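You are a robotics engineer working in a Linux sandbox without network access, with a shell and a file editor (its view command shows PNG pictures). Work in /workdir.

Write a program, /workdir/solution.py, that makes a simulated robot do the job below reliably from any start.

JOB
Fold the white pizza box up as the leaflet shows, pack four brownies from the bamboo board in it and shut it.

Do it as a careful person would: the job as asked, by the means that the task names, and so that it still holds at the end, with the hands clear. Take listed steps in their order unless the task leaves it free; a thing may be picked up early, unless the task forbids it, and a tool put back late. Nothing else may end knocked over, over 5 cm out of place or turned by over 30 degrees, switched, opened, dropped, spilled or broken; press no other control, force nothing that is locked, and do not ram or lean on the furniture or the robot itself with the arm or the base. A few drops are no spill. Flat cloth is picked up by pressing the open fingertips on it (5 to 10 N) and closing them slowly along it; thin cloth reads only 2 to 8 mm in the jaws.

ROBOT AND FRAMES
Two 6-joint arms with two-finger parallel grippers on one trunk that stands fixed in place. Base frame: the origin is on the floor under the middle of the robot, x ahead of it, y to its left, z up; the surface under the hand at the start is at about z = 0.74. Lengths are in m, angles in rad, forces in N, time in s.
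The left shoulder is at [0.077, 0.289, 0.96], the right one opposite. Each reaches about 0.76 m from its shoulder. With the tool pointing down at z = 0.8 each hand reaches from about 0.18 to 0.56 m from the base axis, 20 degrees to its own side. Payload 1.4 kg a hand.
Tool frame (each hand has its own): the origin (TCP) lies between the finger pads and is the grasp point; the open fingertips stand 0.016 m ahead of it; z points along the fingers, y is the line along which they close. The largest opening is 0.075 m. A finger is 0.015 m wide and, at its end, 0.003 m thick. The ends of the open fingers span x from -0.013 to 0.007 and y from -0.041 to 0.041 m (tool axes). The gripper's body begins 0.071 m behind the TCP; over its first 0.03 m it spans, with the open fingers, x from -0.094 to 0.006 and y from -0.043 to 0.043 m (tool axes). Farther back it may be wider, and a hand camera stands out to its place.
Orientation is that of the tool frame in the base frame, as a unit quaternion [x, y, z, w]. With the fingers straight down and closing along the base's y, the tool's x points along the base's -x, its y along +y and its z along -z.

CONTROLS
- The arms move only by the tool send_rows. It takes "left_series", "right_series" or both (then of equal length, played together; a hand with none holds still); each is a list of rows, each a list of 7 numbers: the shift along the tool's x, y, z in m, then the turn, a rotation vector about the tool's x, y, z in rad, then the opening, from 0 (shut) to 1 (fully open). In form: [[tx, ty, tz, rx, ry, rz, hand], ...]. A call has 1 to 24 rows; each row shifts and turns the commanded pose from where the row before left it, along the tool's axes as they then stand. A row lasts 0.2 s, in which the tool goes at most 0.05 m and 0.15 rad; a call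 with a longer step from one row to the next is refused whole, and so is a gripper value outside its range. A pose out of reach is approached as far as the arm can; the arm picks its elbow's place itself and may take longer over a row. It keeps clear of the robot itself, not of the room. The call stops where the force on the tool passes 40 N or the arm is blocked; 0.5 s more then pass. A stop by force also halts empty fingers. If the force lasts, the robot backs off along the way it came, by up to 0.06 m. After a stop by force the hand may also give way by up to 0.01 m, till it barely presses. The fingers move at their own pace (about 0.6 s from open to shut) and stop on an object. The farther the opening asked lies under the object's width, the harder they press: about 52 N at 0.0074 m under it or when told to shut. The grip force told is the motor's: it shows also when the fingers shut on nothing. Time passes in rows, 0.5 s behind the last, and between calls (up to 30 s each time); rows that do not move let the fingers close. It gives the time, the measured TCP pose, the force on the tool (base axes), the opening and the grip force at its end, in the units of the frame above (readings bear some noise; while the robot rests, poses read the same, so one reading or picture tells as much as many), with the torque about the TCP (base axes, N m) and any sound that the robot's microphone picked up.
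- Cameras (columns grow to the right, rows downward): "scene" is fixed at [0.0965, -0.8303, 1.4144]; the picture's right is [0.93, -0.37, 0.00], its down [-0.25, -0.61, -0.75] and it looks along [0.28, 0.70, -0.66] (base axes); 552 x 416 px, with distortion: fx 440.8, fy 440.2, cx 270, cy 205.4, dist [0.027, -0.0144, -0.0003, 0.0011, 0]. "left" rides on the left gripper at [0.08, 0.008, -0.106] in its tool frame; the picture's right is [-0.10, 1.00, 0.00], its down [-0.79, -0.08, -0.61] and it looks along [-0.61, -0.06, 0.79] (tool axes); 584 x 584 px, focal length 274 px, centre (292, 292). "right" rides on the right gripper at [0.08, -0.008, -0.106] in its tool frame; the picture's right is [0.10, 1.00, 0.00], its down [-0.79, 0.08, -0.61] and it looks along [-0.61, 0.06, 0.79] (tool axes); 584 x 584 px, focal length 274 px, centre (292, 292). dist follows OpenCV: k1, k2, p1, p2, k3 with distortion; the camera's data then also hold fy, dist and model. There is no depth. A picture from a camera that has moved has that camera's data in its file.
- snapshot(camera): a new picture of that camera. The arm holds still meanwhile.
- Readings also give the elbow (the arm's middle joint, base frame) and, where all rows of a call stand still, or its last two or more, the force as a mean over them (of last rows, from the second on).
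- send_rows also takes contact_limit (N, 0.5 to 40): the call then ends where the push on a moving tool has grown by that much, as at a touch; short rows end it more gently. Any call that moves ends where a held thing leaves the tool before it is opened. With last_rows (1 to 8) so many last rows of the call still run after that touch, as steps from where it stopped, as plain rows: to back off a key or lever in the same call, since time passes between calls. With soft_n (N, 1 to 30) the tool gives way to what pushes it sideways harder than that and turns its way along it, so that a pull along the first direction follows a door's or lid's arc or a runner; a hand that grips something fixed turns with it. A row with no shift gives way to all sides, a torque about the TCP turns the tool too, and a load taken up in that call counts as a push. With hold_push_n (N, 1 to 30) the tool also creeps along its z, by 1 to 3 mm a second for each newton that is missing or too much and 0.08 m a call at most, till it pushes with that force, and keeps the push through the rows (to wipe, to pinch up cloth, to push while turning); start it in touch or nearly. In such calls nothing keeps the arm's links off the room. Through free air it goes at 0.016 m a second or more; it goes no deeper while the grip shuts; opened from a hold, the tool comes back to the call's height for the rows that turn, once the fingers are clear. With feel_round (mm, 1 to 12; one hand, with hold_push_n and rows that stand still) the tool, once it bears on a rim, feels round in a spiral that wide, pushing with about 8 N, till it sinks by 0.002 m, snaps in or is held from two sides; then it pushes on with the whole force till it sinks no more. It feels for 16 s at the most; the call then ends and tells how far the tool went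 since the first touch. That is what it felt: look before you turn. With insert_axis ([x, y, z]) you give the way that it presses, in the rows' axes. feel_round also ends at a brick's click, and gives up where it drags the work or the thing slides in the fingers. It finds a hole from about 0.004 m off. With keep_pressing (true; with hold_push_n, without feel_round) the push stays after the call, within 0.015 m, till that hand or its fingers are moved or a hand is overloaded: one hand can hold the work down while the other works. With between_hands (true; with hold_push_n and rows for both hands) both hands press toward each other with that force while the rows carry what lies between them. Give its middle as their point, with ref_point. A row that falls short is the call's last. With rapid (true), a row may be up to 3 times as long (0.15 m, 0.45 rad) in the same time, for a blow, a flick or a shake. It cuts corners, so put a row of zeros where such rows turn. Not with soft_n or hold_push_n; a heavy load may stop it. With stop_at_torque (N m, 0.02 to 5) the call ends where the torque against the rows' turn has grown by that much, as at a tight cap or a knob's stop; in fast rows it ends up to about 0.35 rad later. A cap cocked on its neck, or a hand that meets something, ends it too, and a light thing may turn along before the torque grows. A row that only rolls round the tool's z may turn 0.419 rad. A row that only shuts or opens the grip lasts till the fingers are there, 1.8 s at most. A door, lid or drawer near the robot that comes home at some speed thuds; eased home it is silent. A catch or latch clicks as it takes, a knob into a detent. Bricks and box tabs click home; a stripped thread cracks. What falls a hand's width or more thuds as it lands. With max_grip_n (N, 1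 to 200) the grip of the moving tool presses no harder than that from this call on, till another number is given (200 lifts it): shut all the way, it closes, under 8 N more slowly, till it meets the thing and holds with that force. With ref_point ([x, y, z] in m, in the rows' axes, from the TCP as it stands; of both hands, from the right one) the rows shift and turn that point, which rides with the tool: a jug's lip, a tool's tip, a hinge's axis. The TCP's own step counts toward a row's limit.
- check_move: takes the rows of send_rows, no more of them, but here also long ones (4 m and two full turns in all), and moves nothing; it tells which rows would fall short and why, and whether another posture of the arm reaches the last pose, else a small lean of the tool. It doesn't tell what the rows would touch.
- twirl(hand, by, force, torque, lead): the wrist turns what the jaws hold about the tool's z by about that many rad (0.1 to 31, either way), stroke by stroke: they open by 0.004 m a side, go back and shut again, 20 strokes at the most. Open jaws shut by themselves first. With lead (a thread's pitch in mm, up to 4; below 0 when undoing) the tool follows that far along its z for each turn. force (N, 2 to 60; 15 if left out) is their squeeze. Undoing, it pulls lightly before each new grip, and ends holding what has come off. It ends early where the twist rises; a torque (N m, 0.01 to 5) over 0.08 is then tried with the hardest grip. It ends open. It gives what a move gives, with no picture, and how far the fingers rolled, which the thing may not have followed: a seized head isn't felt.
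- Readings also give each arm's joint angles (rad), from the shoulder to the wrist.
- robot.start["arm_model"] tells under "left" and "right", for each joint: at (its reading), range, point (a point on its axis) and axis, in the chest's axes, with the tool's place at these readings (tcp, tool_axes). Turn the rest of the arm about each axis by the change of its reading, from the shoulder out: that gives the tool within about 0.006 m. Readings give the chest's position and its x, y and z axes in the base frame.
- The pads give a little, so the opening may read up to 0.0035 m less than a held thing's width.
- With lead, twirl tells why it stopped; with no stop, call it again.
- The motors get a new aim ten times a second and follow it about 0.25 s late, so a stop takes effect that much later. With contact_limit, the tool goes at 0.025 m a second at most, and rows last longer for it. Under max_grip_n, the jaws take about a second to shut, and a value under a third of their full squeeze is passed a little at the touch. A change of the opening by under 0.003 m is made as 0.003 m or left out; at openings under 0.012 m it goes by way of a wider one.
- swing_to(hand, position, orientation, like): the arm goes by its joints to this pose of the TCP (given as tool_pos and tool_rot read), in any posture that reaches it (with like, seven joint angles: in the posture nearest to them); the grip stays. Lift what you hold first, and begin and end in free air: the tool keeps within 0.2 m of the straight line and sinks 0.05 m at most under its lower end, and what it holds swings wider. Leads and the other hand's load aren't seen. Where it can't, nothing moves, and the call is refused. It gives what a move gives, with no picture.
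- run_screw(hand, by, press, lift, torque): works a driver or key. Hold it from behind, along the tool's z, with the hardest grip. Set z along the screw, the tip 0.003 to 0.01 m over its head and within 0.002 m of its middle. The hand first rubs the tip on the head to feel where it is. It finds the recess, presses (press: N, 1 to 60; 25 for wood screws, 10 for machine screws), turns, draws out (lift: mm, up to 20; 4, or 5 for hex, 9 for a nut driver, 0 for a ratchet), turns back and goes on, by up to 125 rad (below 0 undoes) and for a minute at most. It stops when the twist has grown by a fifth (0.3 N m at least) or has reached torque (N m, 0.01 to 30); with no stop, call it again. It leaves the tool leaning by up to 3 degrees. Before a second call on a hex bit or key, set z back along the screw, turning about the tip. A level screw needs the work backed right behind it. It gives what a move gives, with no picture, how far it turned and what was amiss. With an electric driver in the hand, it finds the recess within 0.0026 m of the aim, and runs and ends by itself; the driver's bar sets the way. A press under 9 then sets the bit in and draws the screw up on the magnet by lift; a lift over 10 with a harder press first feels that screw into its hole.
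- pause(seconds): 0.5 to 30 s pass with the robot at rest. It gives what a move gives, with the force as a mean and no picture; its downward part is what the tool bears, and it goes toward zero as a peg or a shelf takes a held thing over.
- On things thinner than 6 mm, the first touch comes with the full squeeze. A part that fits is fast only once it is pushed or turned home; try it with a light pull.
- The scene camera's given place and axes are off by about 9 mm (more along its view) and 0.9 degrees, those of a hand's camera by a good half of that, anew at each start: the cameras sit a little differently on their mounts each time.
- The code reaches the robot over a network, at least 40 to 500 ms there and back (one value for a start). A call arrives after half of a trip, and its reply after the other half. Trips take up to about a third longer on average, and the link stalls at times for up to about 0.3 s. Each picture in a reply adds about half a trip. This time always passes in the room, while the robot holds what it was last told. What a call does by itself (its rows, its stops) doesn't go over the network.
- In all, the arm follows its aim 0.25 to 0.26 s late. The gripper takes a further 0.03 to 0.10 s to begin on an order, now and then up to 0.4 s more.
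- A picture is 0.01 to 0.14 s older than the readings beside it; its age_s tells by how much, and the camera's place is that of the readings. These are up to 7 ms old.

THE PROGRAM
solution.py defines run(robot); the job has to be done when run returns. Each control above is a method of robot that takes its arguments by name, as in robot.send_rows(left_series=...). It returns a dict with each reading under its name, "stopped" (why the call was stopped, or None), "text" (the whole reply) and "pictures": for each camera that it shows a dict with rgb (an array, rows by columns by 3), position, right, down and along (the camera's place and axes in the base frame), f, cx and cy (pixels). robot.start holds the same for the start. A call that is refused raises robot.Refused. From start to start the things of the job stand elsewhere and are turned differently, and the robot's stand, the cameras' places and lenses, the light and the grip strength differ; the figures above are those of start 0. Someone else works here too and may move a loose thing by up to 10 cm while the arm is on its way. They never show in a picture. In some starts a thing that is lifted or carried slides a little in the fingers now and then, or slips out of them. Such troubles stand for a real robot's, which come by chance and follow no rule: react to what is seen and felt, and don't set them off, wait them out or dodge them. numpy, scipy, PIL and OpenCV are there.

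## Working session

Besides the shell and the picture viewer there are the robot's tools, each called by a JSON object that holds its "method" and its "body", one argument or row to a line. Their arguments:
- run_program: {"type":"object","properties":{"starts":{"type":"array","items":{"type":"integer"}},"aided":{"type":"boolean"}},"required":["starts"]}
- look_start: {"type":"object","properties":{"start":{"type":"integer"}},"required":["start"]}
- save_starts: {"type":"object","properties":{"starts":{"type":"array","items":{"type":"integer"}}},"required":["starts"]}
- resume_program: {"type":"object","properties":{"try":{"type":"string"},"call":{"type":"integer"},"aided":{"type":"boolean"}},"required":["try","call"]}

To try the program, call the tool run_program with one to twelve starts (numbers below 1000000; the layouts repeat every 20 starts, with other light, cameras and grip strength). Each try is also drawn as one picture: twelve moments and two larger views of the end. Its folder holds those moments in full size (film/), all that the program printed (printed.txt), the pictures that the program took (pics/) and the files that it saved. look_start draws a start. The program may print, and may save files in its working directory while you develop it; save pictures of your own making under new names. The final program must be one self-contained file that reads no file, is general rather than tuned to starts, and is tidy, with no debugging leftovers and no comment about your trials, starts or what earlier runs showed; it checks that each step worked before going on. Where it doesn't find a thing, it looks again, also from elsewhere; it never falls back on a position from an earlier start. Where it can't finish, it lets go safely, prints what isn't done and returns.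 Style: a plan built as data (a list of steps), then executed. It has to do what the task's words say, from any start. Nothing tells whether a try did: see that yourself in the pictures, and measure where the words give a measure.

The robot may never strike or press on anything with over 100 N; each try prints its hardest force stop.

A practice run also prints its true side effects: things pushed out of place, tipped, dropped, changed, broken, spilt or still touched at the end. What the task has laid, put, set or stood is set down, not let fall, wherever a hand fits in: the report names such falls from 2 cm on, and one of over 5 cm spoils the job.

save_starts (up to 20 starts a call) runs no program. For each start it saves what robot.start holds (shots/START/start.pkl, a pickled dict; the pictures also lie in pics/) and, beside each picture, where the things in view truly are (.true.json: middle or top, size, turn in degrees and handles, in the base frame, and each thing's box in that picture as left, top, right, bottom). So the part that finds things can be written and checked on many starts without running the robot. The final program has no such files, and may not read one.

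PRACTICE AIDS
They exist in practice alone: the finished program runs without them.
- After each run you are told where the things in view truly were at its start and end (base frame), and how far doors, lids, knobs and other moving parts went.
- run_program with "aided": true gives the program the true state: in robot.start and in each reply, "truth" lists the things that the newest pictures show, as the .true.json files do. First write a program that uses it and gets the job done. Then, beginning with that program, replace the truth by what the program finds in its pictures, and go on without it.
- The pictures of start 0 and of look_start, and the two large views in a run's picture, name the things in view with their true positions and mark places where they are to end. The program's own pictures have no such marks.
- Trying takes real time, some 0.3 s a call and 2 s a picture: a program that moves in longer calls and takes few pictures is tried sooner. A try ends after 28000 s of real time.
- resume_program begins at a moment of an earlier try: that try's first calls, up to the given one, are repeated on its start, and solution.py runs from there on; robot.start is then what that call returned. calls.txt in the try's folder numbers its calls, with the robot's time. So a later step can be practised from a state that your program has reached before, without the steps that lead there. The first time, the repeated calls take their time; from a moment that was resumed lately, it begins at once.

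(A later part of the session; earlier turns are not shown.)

```bash
cd /workdir; cat p/50_rig.py p/60_basics.py
```

```text
# ---------------------------------------------------------------- moving

TIP = vec(3, 0, 16)                # between the fingertips, in the tool frame
OPEN = 75.0


def pad(side, width, height=0):
    """A point on one finger's gripping face, `height` above its end."""
    return TIP + (0, side * width / 2, -height)


def quaternion_axes(quaternion):
    *axis, scalar = quaternion
    return rotation(np.array(axis) * 2 * np.arctan2(np.linalg.norm(axis), scalar) / (np.linalg.norm(axis) + 1e-12))


class Hand:
    """One arm: where its hand truly is, and the commands that bring it somewhere."""

    def __init__(self, rig, side, arm):
        self.rig, self.side, self.arm = rig, side, arm
        self.commanded, self.opening = self.read_pose, self.width
        self.stopped = False                # after a stop the commanded pose is known only roughly

    def read(self, name):
        return self.rig.reply[f'{self.side}_{name}']

    @property
    def read_pose(self):
        return frame(quaternion_axes(self.read('tool_rot')), np.array(self.read('tool_pos')) * 1000)

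    @property
    def joints(self):
        return self.arm.solve(self.read_pose, np.array(self.read('joint angles'))[JOINTS])[0]

    @property
    def width(self):
        return self.read('width') * 1000

    @property
    def holding(self):
        return self.read('grip_force') > 0.6

    @property
    def force(self):
        """The force on the hand, in the box frame."""
        return self.rig.world.box[:3, :3].T @ self.read('ft_force')

    @property
    def load(self):
        """Force and torque on the hand in the base frame; a reading within its noise counts as none."""
        load = np.r_[self.read('ft_force'), np.array(self.read('torque')) * 1000]
        return load * np.clip(np.linalg.norm(load[:3]) / 3 - 1, 0, 1)

    @property
    def errors(self):
        return self.rig.world.errors(self.side)

    @property
    def pose(self):
        """The hand's true pose in the box frame."""
        return inverse(self.rig.world.box) @ self.arm.true_pose(self.joints, self.errors, self.load)

    def where(self, point=TIP):
        return apply(self.pose, point)

    def where_free(self, point=TIP):
        """The same in free air, where all force that is read is the joints' friction."""
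        return apply(inverse(self.rig.world.box) @ self.arm.true_pose(self.joints, self.errors), point)

    def aim(self, axes, place, point=TIP, push=(0, 0, 0)):
        """The command that puts a point of the tool at a place, where it exerts the force `push`."""
        box = self.rig.world.box
        pose, force = box @ frame(axes, place - axes @ point), box[:3, :3] @ push
        return self.arm.command(pose, self.errors, np.r_[force, np.cross(pose[:3, :3] @ point, force)])

    def rows(self, aims, opening=None, stride=30, turn=7.5):
        """Pose and opening for each row of the straight ways through these aims."""
        rows, start = [], self.commanded
        for aim, width in zip(aims, np.broadcast_to(self.opening if opening is None else opening, len(aims))):
            step = step_between(start, aim)
            count = int(np.ceil(max(np.linalg.norm(step[:3]) / stride, np.degrees(np.linalg.norm(step[3:])) / turn, 1)))
            rows += [(nudged(start, step * (i + 1) / count), float(width)) for i in range(count)]
            start = aim
        return rows

    def series(self, rows, count):
        """So many rows in the robot's own form; they count as commanded from now on."""
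        series = []
        for pose, width in (rows + (rows[-1:] or [(self.commanded, self.opening)]) * count)[:count]:
            step = inverse(self.commanded) @ pose
            series.append(np.r_[step[:3, 3] / 1000, rotvec(step[:3, :3]), np.clip(width / OPEN, 0, 1)].tolist())
            self.commanded, self.opening = pose, width
        return series

    def go(self, *aims, opening=None, stride=30, turn=7.5, **options):
        self.rig.send({self: self.rows(aims, opening, stride, turn)}, **options)

    def grip(self, opening, force=200):
        self.go(self.commanded, opening=opening, max_grip_n=force)

    def shift(self, offset, **options):
        self.go(nudged(self.commanded, np.r_[self.rig.world.box[:3, :3] @ offset, 0, 0, 0]), **options)

    def swing(self, start, aim):
        """Poses along the straight line in joint space."""
        first, (last, margin) = self.arm.solve(start)[0], self.arm.solve(aim)
        if margin < 0:
            raise Setback(f'a pose is out of reach of the {self.side} hand')
        poses = [start]
        for joints in between(first, last, 100):
            pose = self.arm.forward(joints)[0]
            step = step_between(poses[-1], pose)
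            if np.linalg.norm(step[:3]) > 38 or np.linalg.norm(step[3:]) > 0.115:
                poses.append(pose)
        return poses[1:] + [aim]

    def travel(self, *aims, opening=None, **options):
        """Moves through free air."""
        lag = step_between(self.commanded, self.read_pose)
        if self.stopped or np.linalg.norm(lag[:3]) > 8 or np.linalg.norm(lag[3:]) > 0.035:
            self.commanded, self.stopped = self.read_pose, False
            self.rig.reply = self.rig.robot.swing_to(hand=self.side, position=self.read('tool_pos'),
                                                     orientation=self.read('tool_rot'), like=self.read('joint angles'))
        poses = [self.commanded]
        for aim in aims:
            poses += self.swing(poses[-1], aim)
        self.go(*poses[1:], opening=opening, stride=49, turn=8.5, **options)

    def settle(self, axes, place, point=TIP, tolerance=1.2, **options):
        """Goes to a place in free air and works off what the joints' friction leaves over."""
        bias = np.zeros(3)
        for _ in range(3):
            self.go(self.aim(axes, place + bias, point), **options)
            miss = place - self.where_free(point)
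            if np.abs(miss).max() < tolerance:
                break
            bias += np.clip(0.8 * miss, -4, 4)

    def snap(self):
        """A picture from free air, the camera's mount, its pose as a function of the arm's errors, both postures."""
        picture = self.rig.robot.snapshot(camera=self.side)['pictures'][self.side]
        joints, mount = self.joints, inverse(self.read_pose) @ camera_pose(picture)

        def camera_at(errors):
            remount = nudged(frame(np.eye(3), APEX), errors[11:]) @ frame(np.eye(3), -APEX)
            return self.arm.true_pose(joints, errors) @ remount @ mount

        postures = [(hand, hand.joints, hand.load * (hand is not self), hand.width) for hand in self.rig.hands]
        return picture, mount, camera_at, postures

    def view(self, picture, camera_at, postures):
        spheres = np.vstack([hand.arm.spheres(joints, hand.arm.true_pose(joints, hand.errors, load), width)
                             for hand, joints, load, width in postures])
        spheres[:, :3] = apply(inverse(camera_at(self.errors)), spheres[:, :3])
        return View(picture, spheres)

    def look(self, *doubts, moved=8):
        """Updates the box's place, which may have changed by `moved`, and its folds; tells whether it was seen."""
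        picture, _, camera_at, postures = self.snap()
        self.rig.world.unsettle(moved, moved / 4)
        return self.rig.world.observe(self.side, camera_at, self.view(picture, camera_at, postures), doubts)

    def sight(self):
        """A view and its camera's pose in the box frame."""
        picture, _, camera_at, postures = self.snap()
        return self.view(picture, camera_at, postures), inverse(self.rig.world.box) @ camera_at(self.errors)


class Rig:
    """The robot with its two hands, and what it believes about the world."""

    def __init__(self, robot):
        self.robot, self.reply, self.world = robot, robot.start, World()
        chest = frame(squared_up(np.array(self.reply['chest axes']).T), np.array(self.reply['chest position']) * 1000)
        self.hands = [Hand(self, side, Arm(self.reply['arm_model'][side], chest)) for side in ('left', 'right')]
        self.left, self.right = self.hands
        self.clicked = False
        self.carrying = False               # whether the left hand is taken to hold a brownie

    @property
    def folds(self):
        return self.world.folds

    @property
    def locked(self):
        return self.folds['front'] == LOCKED['front']

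    def pause(self, seconds):
        self.reply = self.robot.pause(seconds=seconds)

    def check_load(self):
        if self.carrying and not self.left.holding:
            self.pause(1)
            if not self.left.holding:
                raise Setback('the brownie has slipped from the fingers')

    def send(self, rows, **options):
        """Plays rows for one hand or both. Card that slips from a hand does not end the way, a brownie does."""
        while any(rows.values()):
            count = min(max(map(len, rows.values())), 24)
            resting = {hand: hand.read_pose for hand in self.hands if hand not in rows}
            self.reply = self.robot.send_rows(**options, **{f'{hand.side}_series': hand.series(way, count)
                                                            for hand, way in rows.items()})
            text = self.reply['text']
            self.clicked |= 'click' in text
            if not self.reply['stopped'] and 'out of reach' not in text:
                rows = {hand: way[count:] for hand, way in rows.items()}
                self.check_load()
                continue
            wanted = {hand: rows.get(hand) or [(hand.commanded, hand.opening)] for hand in self.hands}
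            for hand in self.hands:
                hand.commanded, hand.stopped = resting.get(hand, hand.read_pose), True
            if 'left the tool' not in text:
                raise Setback(self.reply['stopped'] or 'a pose was out of reach')
            if self.carrying:
                self.pause(1)
                self.check_load()
            done = int(re.search(r'row (\d+)', text)[1]) - 1
            rest = {hand: way[min(done, len(way) - 1):] for hand, way in wanted.items()}
            rows = {hand: hand.rows([way[0][0]], way[0][1], 12, 4) + way[1:] for hand, way in rest.items()}

    def place(self, panel, point, out=0, folds={}):
        """Where a point of the flat blank is, `out` off its panel's outer face, with some folds set otherwise."""
        return apply(panel_poses({**self.folds, **folds})[panel], (*point, -out))

    def normal(self, panel, folds={}):
        """The direction in which a panel's inner face looks."""
        return panel_poses({**self.folds, **folds})[panel][:3, 2]


# ---------------------------------------------------------------- getting ready, holding and shifting the blank

PARKED = {'left': frame(att(-10), (300, 170, 950)), 'right': frame(att(10), (300, -360, 970))}
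# Attitudes and base-frame places from which each hand views the flat blank to learn its arm's errors.
SURVEY = {
    'right': [((-90, 30, 50), (360, -200, 850)), ((-105, 90, 30), (390, -300, 835)), ((-75, -90, 30), (450, -210, 850)),
              ((90, 30, 50), (380, -260, 850)), ((75, 45, 50), (480, -390, 850)), ((105, -135, 30), (320, -150, 835)),
              ((30, 150, 0), (420, -340, 825))],
    'left': [((-105, 15, 50), (420, -50, 850)), ((-105, -90, 50), (400, -60, 850)), ((-90, -120, 40), (350, -170, 840)),
             ((0, -15, 20), (370, -100, 840)), ((30, -15, 50), (380, -140, 850)), ((75, -105, 50), (440, -70, 850)),
             ((45, -135, 40), (380, -70, 835))],
}


def park(rig, *sides):
    for side in sides:
        getattr(rig, side).travel(PARKED[side])


def survey(rig):
    """Finds the blank and calibrates both arms on it."""
    rig.world = World()
    shots = {hand: [hand.snap()] for hand in rig.hands}
    park(rig, 'left')
    for hand in (rig.right, rig.left):
        for angles, place in SURVEY[hand.side]:
            hand.travel(frame(att(*angles), place), opening=OPEN)
            shots[hand].append(hand.snap())
        park(rig, hand.side)
        shifts = [mount_shift(picture, mount, hand.width) for picture, mount, _, _ in shots[hand]]
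        shifts = [shift for shift in shifts if shift is not None]
        if len(shifts) >= 3:
            rig.world.set_mount(hand.side, np.median(shifts, 0))
    for hand in (rig.right, rig.left):
        seen = [rig.world.observe(hand.side, camera_at, hand.view(picture, camera_at, postures))
                for picture, _, camera_at, postures in shots[hand]]
        if sum(match is not None for match in seen) < 5:
            raise Setback('the flat blank was not seen well enough')
    rig.world.fix_arms()


class Bearing:
    """Keeps a point of the hand, which sticks where it touches, bearing with a set force while the hand turns."""

    def __init__(self, hand):
        self.hand, self.extra, self.twist = hand, np.zeros(3), np.zeros(3)

    def aim(self, axes, place, point, push):
        return self.hand.aim(rotation(self.twist) @ axes, place, point, push + self.extra)

    def go(self, stances, push, lead_in=(), **options):
        """Each stance is (attitude, place, tool point); errors of force and attitude correct the next move."""
        hand = self.hand
        hand.go(*lead_in, *[self.aim(*stance, push) for stance in stances], **{'stride': 5, 'turn': 3, **options})
        self.extra = np.clip(self.extra + (0.4, 0.4, 0.6) * (push + hand.force), (-6, -6, -18), (6, 6, 18))
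        self.twist = np.clip(self.twist + 0.5 * rotvec(stances[-1][0] @ hand.pose[:3, :3].T), -0.05, 0.05)

    def land(self, stance, force):
        """Comes down from just above the card and builds up the force."""
        axes, place, point = stance
        self.hand.settle(axes, place + 3 * UP, point, tolerance=1.6)
        self.go([stance], -0.45 * force * UP, [self.hand.aim(axes, place - UP, point)] * 2, stride=3)
        for _ in range(3):
            self.go([stance], -force * UP)
            if abs(self.hand.force[2] - force) < 3.5:
                return
        if self.hand.force[2] < 0.6 * force:
            raise Setback('the fingers did not come to bear on the card')


def ease_off(hand, distance, point=TIP, **options):
    """Takes the load off a point of the hand, then draws the hand back along its fingers."""
    axes, place = hand.pose[:3, :3], hand.where(point)
    hand.go(hand.aim(axes, place, point), hand.aim(axes, place + 5 * UP, point), stride=5)
    hand.go(hand.aim(axes, place + 5 * UP - distance * axes[:, 2], point), **options)


def must_look(hand, *doubts, **options):
    match = hand.look(*doubts, **options)
    if not match:
        raise Setback('the box was not where it was looked for')
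    return match


def hover(hand, axes, place, *doubts, point=TIP, opening=None, moved=8):
    """Goes to a place over the box and looks; follows the box if that has moved."""
    for _ in range(3):
        hand.travel(hand.aim(axes, place, point), opening=opening, max_grip_n=200)
        match = must_look(hand, *doubts, moved=moved)
        if np.linalg.norm((hand.where_free(point) - place)[:2]) < 25:
            return match
    raise Setback('the box does not stay in its place')


# Hand, attitude and place on the floor panel for holding the box down, each clear of work at another corner.
PINS = {'front': ('left', att(-15, -90, 32), (0, 42)), 'near': ('left', att(-92, -42, 41), (-20, 0)),
        'back': ('right', att(-8, 62, 25), (-3, -50)), 'middle': ('right', att(-42, 70, 33), (2, -27))}


@contextmanager
def pinned(rig, name, force=24):
    """Holds the floor panel down with one hand meanwhile."""
    side, axes, spot = PINS[name]
    hand, place = getattr(rig, side), vec(*spot, CARD + 2)
    hover(hand, axes, place + 30 * UP - 50 * axes[:, 2], opening=0)
    Bearing(hand).land((axes, place, TIP), force)
    yield
    ease_off(hand, 0)
    hand.shift(35 * UP - 50 * hand.pose[:3, 2])
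    park(rig, side)


def follow(hand, held):
    """Takes the box to have moved with the hand since this had the pose `held`."""
    world = hand.rig.world
    box = world.box @ hand.pose @ inverse(held)
    world.state[:3] = *apply(box, held[:3, 3])[:2], np.degrees(rotvec(box[:3, :3])[2])
    world.state[:2] -= (world.box[:3, :3] @ held[:3, 3])[:2]


def offset_from(rig, place):
    return np.abs(rig.world.state[:2] - place).max()


def slide(rig, place, tolerance, force=14):
    """Slides the box toward a place of the table by two fingertips that press on its floor."""
    hand, axes, spot = rig.right, att(0), vec(0, -15, CARD)
    for _ in range(5):
        if offset_from(rig, place) < tolerance:
            return
        hover(hand, axes, spot + 75 * UP, opening=OPEN)
        bearing = Bearing(hand)
        bearing.land((axes, spot, TIP), force)
        held, way = hand.pose, apply(inverse(rig.world.box), (*place, TABLE))
        press, lead = force - bearing.extra[2], np.zeros(3)
        for goal in between(spot, spot + way, int(np.linalg.norm(way) / 25) + 2):
            hand.go(hand.aim(rotation(bearing.twist) @ axes, goal + lead, TIP,
                             0.4 * force * way / np.linalg.norm(way) - press * UP), stride=8)
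            lead = np.clip(lead + 0.6 * (goal - hand.where()) * (1, 1, 0), -20, 20)
            press -= 0.6 * (hand.force[2] - force)
        follow(hand, held)
        ease_off(hand, 70)
        must_look(hand)
    raise Setback('the box could not be slid to its place')


def drag(hand, place):
    """Brings the box, which the hand grips by a wall, to a place of the table and turns it square."""
    held = hand.pose
    hand.rig.world.state[:3] = *place, 0
    hand.go(hand.aim(held[:3, :3], held[:3, 3], np.zeros(3)), stride=10, turn=2.5)
    follow(hand, held)


def near_wall_grip(hand, width, inset, height=0, force=0):
    axes = att(-90, -90, 20)
    return hand.aim(axes, vec(inset - 86.5, 25, CARD + height), pad(np.sign(axes[0, 1]), width), -force * UP)


def hold_near_wall(rig, place):
    """The left hand stands the near wall up and sets the box in a place by it."""
    hand, axes = rig.left, att(-90, -90, 20)
    way = [(26, 11), (14, 6)] if rig.locked else [(50, 5), (42, 5), (34, 4), (26, 4), (18, 3), (10, 2)]
    (width, inset), closing = way[0], way[1:] + [(3, 1.4)]
    park(rig, 'right')
    hover(hand, axes, vec(inset - 86.5, 25, 85), point=pad(np.sign(axes[0, 1]), width), opening=width)
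    hand.go(near_wall_grip(hand, width, inset, 55), near_wall_grip(hand, width, inset, 3), stride=15)
    hand.go(*[near_wall_grip(hand, *jaws, 2) for jaws in closing], opening=[width for width, _ in way[1:]] + [0],
            max_grip_n=20)
    hand.grip(0, 20)
    drag(hand, place)


def release_near_wall(hand, width):
    hand.go(near_wall_grip(hand, 3, 1.4, 3), near_wall_grip(hand, width, 10, 4), opening=[0, width], max_grip_n=200)
    hand.go(near_wall_grip(hand, width, 10, 85), stride=20)


ROLLING = att(0, 0, 22)


def front_grip(hand, tilt=0, height=0, force=0):
    """Astride the front wall, with the box tipped forward about its front edge by `tilt`."""
    edge, tipped = vec(0, 92.9, 0), rx(-tilt)
    return hand.aim(tipped @ ROLLING, edge + tipped @ (vec(-30, 88.1, 15 + height) - edge), TIP, -force * UP)


def hold_front(rig, place):
    """The left hand takes the box by its finished front wall and sets it in a place; each such grip eases the tabs."""
    hand = rig.left
    park(rig, 'right')
    hover(hand, ROLLING, vec(-30, 88.1, 90), opening=34)
    hand.go(front_grip(hand, 0, 50), front_grip(hand), stride=15)
    hand.grip(0, 15)
    if not 5 < hand.width < 16:
        raise Setback('the front wall is not between the fingers')
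    drag(hand, place)


def release_front(hand):
    hand.grip(28)
    hand.go(front_grip(hand, 0, 75), stride=20)


def centre(rig, place, tolerance=13):
    """Sets the box, whose near wall is up, square in a place of the table unless it stands there."""
    if rig.folds['back'] < 10:
        slide(rig, place, 65)
    if offset_from(rig, place) < tolerance and abs(rig.world.state[2]) < 0.4 * tolerance:
        return
    hold_near_wall(rig, place)
    release_near_wall(rig.left, 24 if rig.locked else 50)
    must_look(rig.left)
    park(rig, 'left')
```

```bash
cd /workdir; cat p/70_flaps.py p/75_ears.py p/80_front.py
```

```text
# ---------------------------------------------------------------- raising flaps that lie flat on the table

class Flap:
    """A flap as the right hand works it: one fingertip bears inside the crease, the other takes the edge."""

    def __init__(self, hinges, outward, crease, length, sideways, face, rise=0, lean=0):
        self.hinges, self.outward, self.crease, self.rise = hinges, outward, crease, rise
        self.length, self.sideways, self.face, self.lean = length, sideways, face, lean

    def angle(self, rig):
        return sum(rig.folds[name] for name in self.hinges)

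    def doubt(self, low, high):
        return [{name: share * angle for name, share in self.hinges.items()} for angle in np.arange(low, high + 1, 3)]

    def stance(self, tilt, width, inset, height=0):
        axes = att(self.face, self.outward, tilt) @ ry(-self.lean)
        side = -np.sign(axes[:, 1] @ rz(self.outward)[:, 0])
        return axes, rz(self.outward) @ (self.crease - inset, self.sideways, CARD + height), pad(side, width + 3)


FLAPS = {
    'far wall': Flap({'far wall': 1}, 0, 86.5, 48.5, -10, 90),
    'near wall': Flap({'near wall': 1}, 180, 86.5, 48.5, 10, 90),
    'inner wall': Flap({'rim': 0.33, 'inner': 0.67}, 90, 143, 49.8, 1, 0, 3, 15),
    'far wing': Flap({'far wing': 1}, 0, 81.2, 41.2, -235, -90),
    'near wing': Flap({'near wing': 1}, 180, 81.2, 41.2, 235, -90),
    'flap': Flap({'flap': 1}, -90, 313.4, 39.9, 0, 0),
}
BEARING_FORCE = 25


def roll_edge_up(hand, flap, bearing, tilt, slow_start, roll=38):
    """Grips the flap's edge and rolls the hand about the bearing fingertip; briskly, for the edge creeps off."""
    hand.grip(0, 8)
    width = hand.width
    place = hand.where(flap.stance(tilt, width, 0)[2]) * (1, 1, 0) + CARD * UP
    goals = between(tilt, tilt + 6, 4) + between(tilt + 6, roll, 7) if slow_start else between(tilt, roll, 8)
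    stances = [flap.stance(goal, width - 4 * (goal / roll) ** 2, 0) for goal in goals]
    bearing.go([(axes, place, point) for axes, _, point in stances], -BEARING_FORCE * UP, stride=20, turn=7,
               max_grip_n=13)
    width, axes = hand.width, hand.pose[:3, :3]
    held, opened = (flap.stance(0, gap, 0)[2] for gap in (width, width + 12))
    place = hand.where(held)
    hand.go(hand.aim(axes, place + UP, held), hand.aim(axes, place + 7 * UP, opened), opening=[width + 3, width + 12],
            stride=12, max_grip_n=200)


def close_upright(hand, flap, bearing, inset):
    """Shuts the jaws on a half raised flap and bends it past upright; tells whether the flap gave."""
    for width in (34, 23, 12):
        bearing.go([flap.stance(0, width, inset)], -20 * UP, opening=width, max_grip_n=14, stride=4)
        if hand.width > width + 8:
            return False
    hand.go(hand.aim(*flap.stance(4, 8, inset - 2), -8 * UP), hand.aim(*flap.stance(8, 3, 4)), opening=0, max_grip_n=25)
    hand.go(hand.aim(*flap.stance(19, 3, 5, 4)))
    hand.go(hand.aim(*flap.stance(0, 3, 4, 5)))
    hand.go(hand.aim(*flap.stance(0, 55, 7, 6)), opening=55, max_grip_n=200)
    return True


def raise_flap(rig, name):
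    """Works a flap up stroke by stroke; it springs part of the way back after each."""
    hand, flap = rig.right, FLAPS[name]
    for stroke in range(11):
        axes, place, point = flap.stance(0, 65, 12, 62)
        hover(hand, axes, place, flap.doubt(0, 72), point=point, opening=65)
        angle = flap.angle(rig)
        if angle > 45:
            return
        flat, inset = angle < 4, 15 if angle < 25 else 9
        tilt = (-3.5, -4.5, -2)[stroke % 3] if flat else -1
        width = min(OPEN, inset + flap.length * cos(angle) + (4 if flat else 6))
        hand.go(hand.aim(*flap.stance(tilt, width, inset, 14)), opening=width)
        must_look(hand, moved=2)
        bearing = Bearing(hand)
        bearing.land(flap.stance(tilt, width, inset), BEARING_FORCE)
        if angle < 33 or not close_upright(hand, flap, bearing, inset):
            roll_edge_up(hand, flap, bearing, tilt, flat and stroke > 0)
        hand.go(hand.aim(*flap.stance(0, 65, inset, 50)), opening=65)
    raise Setback(f'the {name} did not come up')


def fold_over(rig, name, wanted):
    """With one fingertip bearing far inside the crease, the other sweeps a raised flap over, till it rests upright."""
    hand, flap = rig.right, FLAPS[name]
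    for _ in range(5):
        axes, place, point = flap.stance(0, OPEN, 40, 65)
        hover(hand, axes, place, flap.doubt(0, 100), point=point, opening=OPEN)
        if flap.angle(rig) > wanted:
            return
        if flap.angle(rig) < 40:
            raise Setback(f'the {name} has sunk back')
        inset, lever = min(48, OPEN - 6 - flap.rise - flap.length * cos(flap.angle(rig))), 0.63 * flap.length
        way = [(6, 72), (12, 68)]
        for angle in np.arange(70, 171 if inset > 0.9 * flap.length else 141, 10):
            ahead = inset + lever * cos(angle) + CARD / 2 * sin(angle)
            above = lever * sin(angle) - CARD / 2 * (1 + cos(angle)) + 2 * flap.rise * angle / 180
            way.append((np.degrees(np.arctan2(above, ahead)), np.hypot(ahead, above)))
        bearing = Bearing(hand)
        bearing.land(flap.stance(-1, OPEN, inset), BEARING_FORCE)
        for leg in np.array_split(np.array(way), 3):
            bearing.go([flap.stance(tilt, width - 3, inset) for tilt, width in leg], -BEARING_FORCE * UP, turn=4,
                       stride=8, opening=leg[:, 1], max_grip_n=30)
        back = way[-2::-2] + [(0, OPEN)]
        bearing.go([flap.stance(tilt, width - 3, inset) for tilt, width in back], -13 * UP, turn=5, stride=10,
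                   opening=[width for _, width in back], max_grip_n=200)
        ease_off(hand, 60)
    raise Setback(f'the {name} did not fold over')


# ---------------------------------------------------------------- side walls and ears

WALL_PLACE = (385, -205)
# For each ear: the hand that folds it, its attitude, where the other hand holds the floor, and a safe place nearby.
EARS = {'near back ear': ('right', att(-90, 0, 2), 'front', (att(-90), (-40, -150, 110))),
        'far back ear': ('right', att(-90, -60, 4), 'near', (att(-90), (60, -150, 110))),
        'far front ear': ('right', att(90, 70, 10), 'near', (att(90), (95, -125, 100))),
        'near front ear': ('left', att(-88, -85, 18), 'back', (att(-88, -85, 18), (-90, 150, 110)))}


def raise_wall(rig, name):
    if rig.folds['near wall'] > 45:
        centre(rig, WALL_PLACE)
    else:
        slide(rig, (393, -190), 20)
    raise_flap(rig, name)


class Ear:
    """The moves of a hand around one ear; each is a command and an opening."""

    def __init__(self, rig, name):
        side, self.axes = EARS[name][:2]
        self.rig, self.hand, self.name, self.wall = rig, getattr(rig, side), name, PANELS[name][0]
        self.mirror = vec(1 if 'far' in name else -1, 1 if 'front' in name else -1)
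        self.outer = np.sign(self.axes[0, 1]) * self.mirror[0]

    def touch(self, side, width, ear, wall, height, gap=0, lift=0):
        """One finger, `height` above its end, meets the ear's top edge at these fold angles."""
        folds = {self.name: ear, self.wall: wall}
        place = self.rig.place(self.name, self.mirror * (133, 125.2), folds=folds) + lift * UP
        way = (self.axes.T @ (self.rig.normal(self.name, folds) * (1, 1, 0)))[:2]
        way /= np.linalg.norm(way)
        half = vec(3.5 + 0.39 * height, 1.25 + 0.165 * height)
        point = vec(7 - half[0], side * (width / 2 + half[1])) + way * (half @ np.abs(way) + gap)
        return self.hand.aim(self.axes, place, np.r_[point, 16 - height]), width

    def jaws(self, inside, outside, along):
        """The jaws astride the wall, between these distances from the box's middle."""
        return self.hand.aim(self.axes, np.r_[self.mirror * ((inside + outside) / 2, along), 26]), outside - inside

    def play(self, *moves, stride=9):
        self.hand.go(*[aim for aim, _ in moves], opening=[width for _, width in moves], stride=stride)

    def look(self):
        must_look(self.hand, pairs(span(self.name, 0, 112), span(self.wall, 44, 64)), moved=3)
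        return self.rig.folds[self.name], self.rig.folds[self.wall]

    def sweep(self, ear, wall):
        """Pushes the ear past square with the back of the outer finger."""
        side = self.outer
        self.play(self.touch(side, 40, ear, wall, 28, 8), stride=15)
        self.play(*[self.touch(side, 40, angle, np.interp(angle, (0, 20), (wall, 70)),
                               np.interp(angle, (0, 45), (28, 20)))
                    for angle in (0, 10, 20, 30, 45, 60, 75, 90, 105, 120) if angle > ear - 10])
        self.play(self.touch(side, 40, 95, 65, 20), self.touch(side, 40, 70, 60, 20, 4),
                  self.touch(side, 40, 70, 60, 20, 4, 50))
        self.rig.folds[self.name] = max(ear, 64)

    def crease(self, ear, wall):
        """Draws the ear round with the inner finger and pinches it flat to its wall, so that it rests square."""
        side = -self.outer
        self.play(self.touch(side, 30, ear, wall, 25, 10, 45), self.touch(side, 30, ear, wall, 25, 10), stride=15)
        self.play(*[self.touch(side, width, angle, 65, 25) for width, angle in ((50, 75), (62, 90), (66, 105))
                    if angle > ear], self.jaws(56, 120, 64), self.jaws(66, 112, 55))
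        self.play(self.jaws(78, 110, 52), self.jaws(88, 108, 50), self.jaws(92, 106, 50))
        self.hand.grip(8, 14)
        self.play(self.jaws(70, 112, 55), self.jaws(56, 120, 64), self.touch(side, 64, 100, 60, 25),
                  self.touch(side, 55, 85, 60, 25, 5), self.touch(side, 55, 85, 60, 25, 5, 55), stride=15)
        self.rig.folds[self.name] = 92


def fold_ear(rig, name):
    ear, (pin, nearby) = Ear(rig, name), EARS[name][2:]
    centre(rig, WALL_PLACE)
    park(rig, ear.hand.side)
    with pinned(rig, pin):
        over = ear.touch(ear.outer, 40, rig.folds[name], rig.folds[ear.wall], 28, 8, 55)[0]
        ear.hand.travel(ear.hand.aim(*nearby), over, opening=40, max_grip_n=10)
        for _ in range(5):
            angle, wall = ear.look()
            if angle > 80:
                break
            (ear.sweep if angle < 52 else ear.crease)(angle, wall)
        else:
            raise Setback(f'the {name} did not stay folded in')
        ear.hand.travel(ear.hand.aim(*nearby), PARKED[ear.hand.side])


# ---------------------------------------------------------------- the front wall

FRONT_PLACE = (380, -155)


def spring(angle, lever):
    """The force with which a wall's crease resists at this angle and distance from it."""
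    return 7 * min(angle, 0.38 * angle + 8) / lever


def curl_inner_wall(rig):
    """Breaks in the rim's two creases while the front wall still lies flat."""
    centre(rig, WALL_PLACE)
    raise_flap(rig, 'inner wall')
    centre(rig, WALL_PLACE)
    fold_over(rig, 'inner wall', 78)


def raise_front(rig):
    """Hooks a fingertip under the curled rim to lift the front wall, then gets behind it and bends it past upright."""
    hand, axes, sideways = rig.left, att(0, -90, 30), -15
    point = pad(np.sign(axes[1, 1]), OPEN)

    def rim(angle):
        return rig.place('inner', (sideways, 146.5), folds={'front': angle}) + 2.5 * axes[:, 2]

    def face(angle, depth):
        if angle < 60:
            return rig.place('front', (sideways, 139.7), folds={'front': angle}) + depth * axes[:, 2]
        return rig.place('front', (sideways, 139.7 - depth), folds={'front': angle})

    def near(place, ahead=0, above=0):
        return hand.aim(axes, place + (0, ahead, above), point)

    def lifting(place, angle, inward, lever=50):
        return hand.aim(axes, place, point, rx(angle) @ (0, -inward, spring(angle, lever)))

    def by_rim(start):
        hand.go(near(rim(start), 8, 3))
        hand.go(near(rim(start), 8, -1.5), near(rim(start), -1, -1.5), lifting(rim(start) - (0, 1, 1), 0, 4), stride=3)
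        hand.go(*[lifting(rim(angle), angle, 4) for angle in between(start, 50, 10)], stride=5)
        hand.go(*[near(rim(angle), ahead) for angle, ahead in ((40, 4), (30, 10), (20, 15))], near(rim(20), 15, 30))
        rig.folds['front'] = max(start, 20)

    def by_face(start):
        depth = min(13, face(start, 0)[2] - 3)
        hand.go(near(face(start, depth), 15), near(face(start, depth)), stride=8)
        hand.go(*[lifting(face(angle, depth), angle, 1.5) for angle in np.linspace(start, 55, 7)],
                *[lifting(face(angle, depth), angle, 1.5, 40) for angle in (65, 75, 85, 95, 105)], stride=4)
        hand.go(*[near(face(angle, depth)) for angle in (90, 75, 60, 50)], near(face(50, depth), 15),
                near(face(50, depth), 15, 50))
        rig.folds['front'] = 45

    centre(rig, WALL_PLACE)
    with pinned(rig, 'middle', 26):
        hand.travel(near(rim(rig.folds['front']), 10, 70), opening=OPEN, max_grip_n=200)
        for _ in range(6):
            hand.go(near(rim(rig.folds['front']), 15, 30))
            must_look(hand, span('front', 0, 60, 3), moved=3)
            if rig.folds['front'] > 33:
                break
            (by_rim if rig.folds['front'] < 12 else by_face)(rig.folds['front'])
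        else:
            raise Setback('the front wall did not come up')
        hand.shift(50 * UP)
        park(rig, 'left')


def press_back_ears(rig):
    """The right hand stands the far wall up by its back ear and bears on both back ears, which holds both walls."""
    hand, axes, width, start = rig.right, att(-90, 90, 42), 74, rig.folds['far wall']
    point = vec(-13.5, np.sign(axes[0, 1]) * (width / 2 + 10.2), -4)

    def on_ear(angle, height=0, force=0):
        """The hand rolls as the wall rises, so that its other finger ends above the near ear."""
        place = rig.place('far back ear', (127.5, -135.2), -1.4, {'far wall': angle})
        left = (90 - angle) / max(90 - start, 20)
        return hand.aim(ry(9 * (1 - left)) @ axes, vec(place[0] + 5 * left, -90, place[2] + height + 2.5 * left), point,
                        -force * UP)

    hand.travel(on_ear(start, 40), opening=width, max_grip_n=200)
    must_look(hand, moved=3)
    hand.go(on_ear(start, 10), on_ear(start), stride=8)
    hand.go(*[on_ear(angle, 0, 5 + 0.15 * (angle - start)) for angle in [start, *between(start, 90, 8), 90]], stride=4)
    roll = 2
    for _ in range(2):                      # the roll that the hand takes on is the one that loads both ears alike
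        hand.go(hand.aim(ry(roll) @ axes, vec(-7, -90, 44), point * (1, 0, 1), -28 * UP), stride=5, turn=3)
        roll = np.degrees(rotvec(hand.pose[:3, :3] @ axes.T)[1])
    if hand.where(point)[2] < 36 or roll < -4:
        raise Setback('the fingers slipped off the back ears')
    rig.folds.update({'far wall': 90, 'near wall': 90})


def roll_inner_wall(rig):
    """The left hand stands the front wall up, and its inner finger draws the inner wall down over the ears."""
    hand, side, sideways, start = rig.left, np.sign(ROLLING[1, 1]), -30, rig.folds['front']

    def behind(angle, gap=0, height=0, loaded=False):
        corner = max((rig.place(panel, (sideways, v), folds={'front': angle})
                      for panel, v in (('front', 139.7), ('rim', 146.5))), key=lambda place: place[1])
        push = rx(angle) @ (0, -2, spring(angle, 50)) * loaded
        return hand.aim(ROLLING, corner + (0, gap, height), pad(side, OPEN, 5), push)

    def roll(*way, **options):
        hand.go(*[hand.aim(rx(-tilt) @ ROLLING, vec(sideways, 93, height), pad(side, width), vec(0, -inward, -down))
                  for height, tilt, width, inward, down in way], opening=[leg[2] for leg in way], stride=5, turn=4,
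                **options)

    hand.travel(behind(start, 6, 80), opening=OPEN, max_grip_n=200)
    must_look(hand, span('near wall', 50, 90, 5), moved=3)
    if rig.folds['near wall'] < 75:
        raise Setback('the near wall has not stayed upright')
    hand.go(behind(start, 6), behind(start), stride=12)
    hand.go(*[behind(angle, loaded=True) for angle in [*np.linspace(start, 90, 10), 90]], stride=5)
    roll((40, 10, 75, 7, 1.5), (40, 25, 75, 7, 1.5), (40, 40, 75, 7, 1.5))
    if hand.where(pad(side, OPEN))[1] < 83:
        raise Setback('the front wall did not come to rest against the side walls')
    roll((40, 40, 62, 7, 1.5), (40, 40, 52, 7, 1.5), (40, 40, 52, 7, 1.5), max_grip_n=30)
    roll((40, 30, 49, 7, 1.5), (40, 20, 46, 6, 2))
    roll((40, 10, 44, 5, 3), (39, 0, 42, 4, 4))
    roll((30, 0, 37, 3, 5), (22, 0, 29, 3, 5))
    roll((19, 0, 20, 2, 4), (18, 0, 15, 2, 4))
    roll((18, 0, 9, 1, 3), (18, 0, 9, 1, 3), max_grip_n=12)
    hand.grip(0, 12)
    rig.folds.update(front=90, rim=60, inner=120)


def seat_tabs(rig):
    """The right hand leaves the ears and presses on the rim, and the left one strokes down, till the tabs click."""
    left, right, axes = rig.left, rig.right, att(-70, 145, 15)
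    way = [right.aim(axes, vec(95, -40, 85)), right.aim(axes, vec(85, 40, 78))]

    def on_rim(height, force=0):
        return right.aim(axes, vec(66, 85.5, height), TIP, -force * vec(0, 0.08, 1))

    ease_off(right, 0)
    right.shift((0, -10, 45))
    right.travel(*way, on_rim(72), opening=0, max_grip_n=10)
    right.look(moved=2)
    right.settle(axes, vec(66, 85.5, 59), stride=8)
    right.go(on_rim(54), on_rim(53, 8), stride=4)
    extra = 0
    for force in (16, 24, 28, 28):
        right.go(on_rim(53, force + extra), stride=3)
        extra = np.clip(extra + 0.6 * (force - right.force[2]), -8, 8)
    for height, force in ((-1, 6), (-4, 10), (-7, 14)):
        if not rig.clicked:
            left.go(front_grip(left, 0, height, force), stride=2)
    for opening in (13, 0, 12, 0):
        if not rig.clicked:
            left.grip(opening, 12)
    left.go(front_grip(left, 0, -3), stride=3)
    right.go(on_rim(53), on_rim(59), stride=4)
    right.go(on_rim(80))
    right.travel(*way[::-1])
    if not rig.clicked:
        raise Setback('the tabs did not click home')
    rig.folds.update(LOCKED)


def lock_front(rig):
    """Rolls the front wall over the ears, unless its tabs have been heard to click and it has stayed up."""
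    if rig.clicked and rig.folds['front'] > 84:
        rig.folds.update(LOCKED)
        return
    slide(rig, WALL_PLACE, 65)
    rig.clicked = False
    hold_near_wall(rig, FRONT_PLACE)
    rig.left.go(near_wall_grip(rig.left, 3, 1.4, 0, 8))
    rig.folds['near wall'] = 88
    press_back_ears(rig)
    release_near_wall(rig.left, 24)
    roll_inner_wall(rig)
    seat_tabs(rig)
    park(rig, 'right')
    release_front(rig.left)
    must_look(rig.left)
    park(rig, 'left')
```

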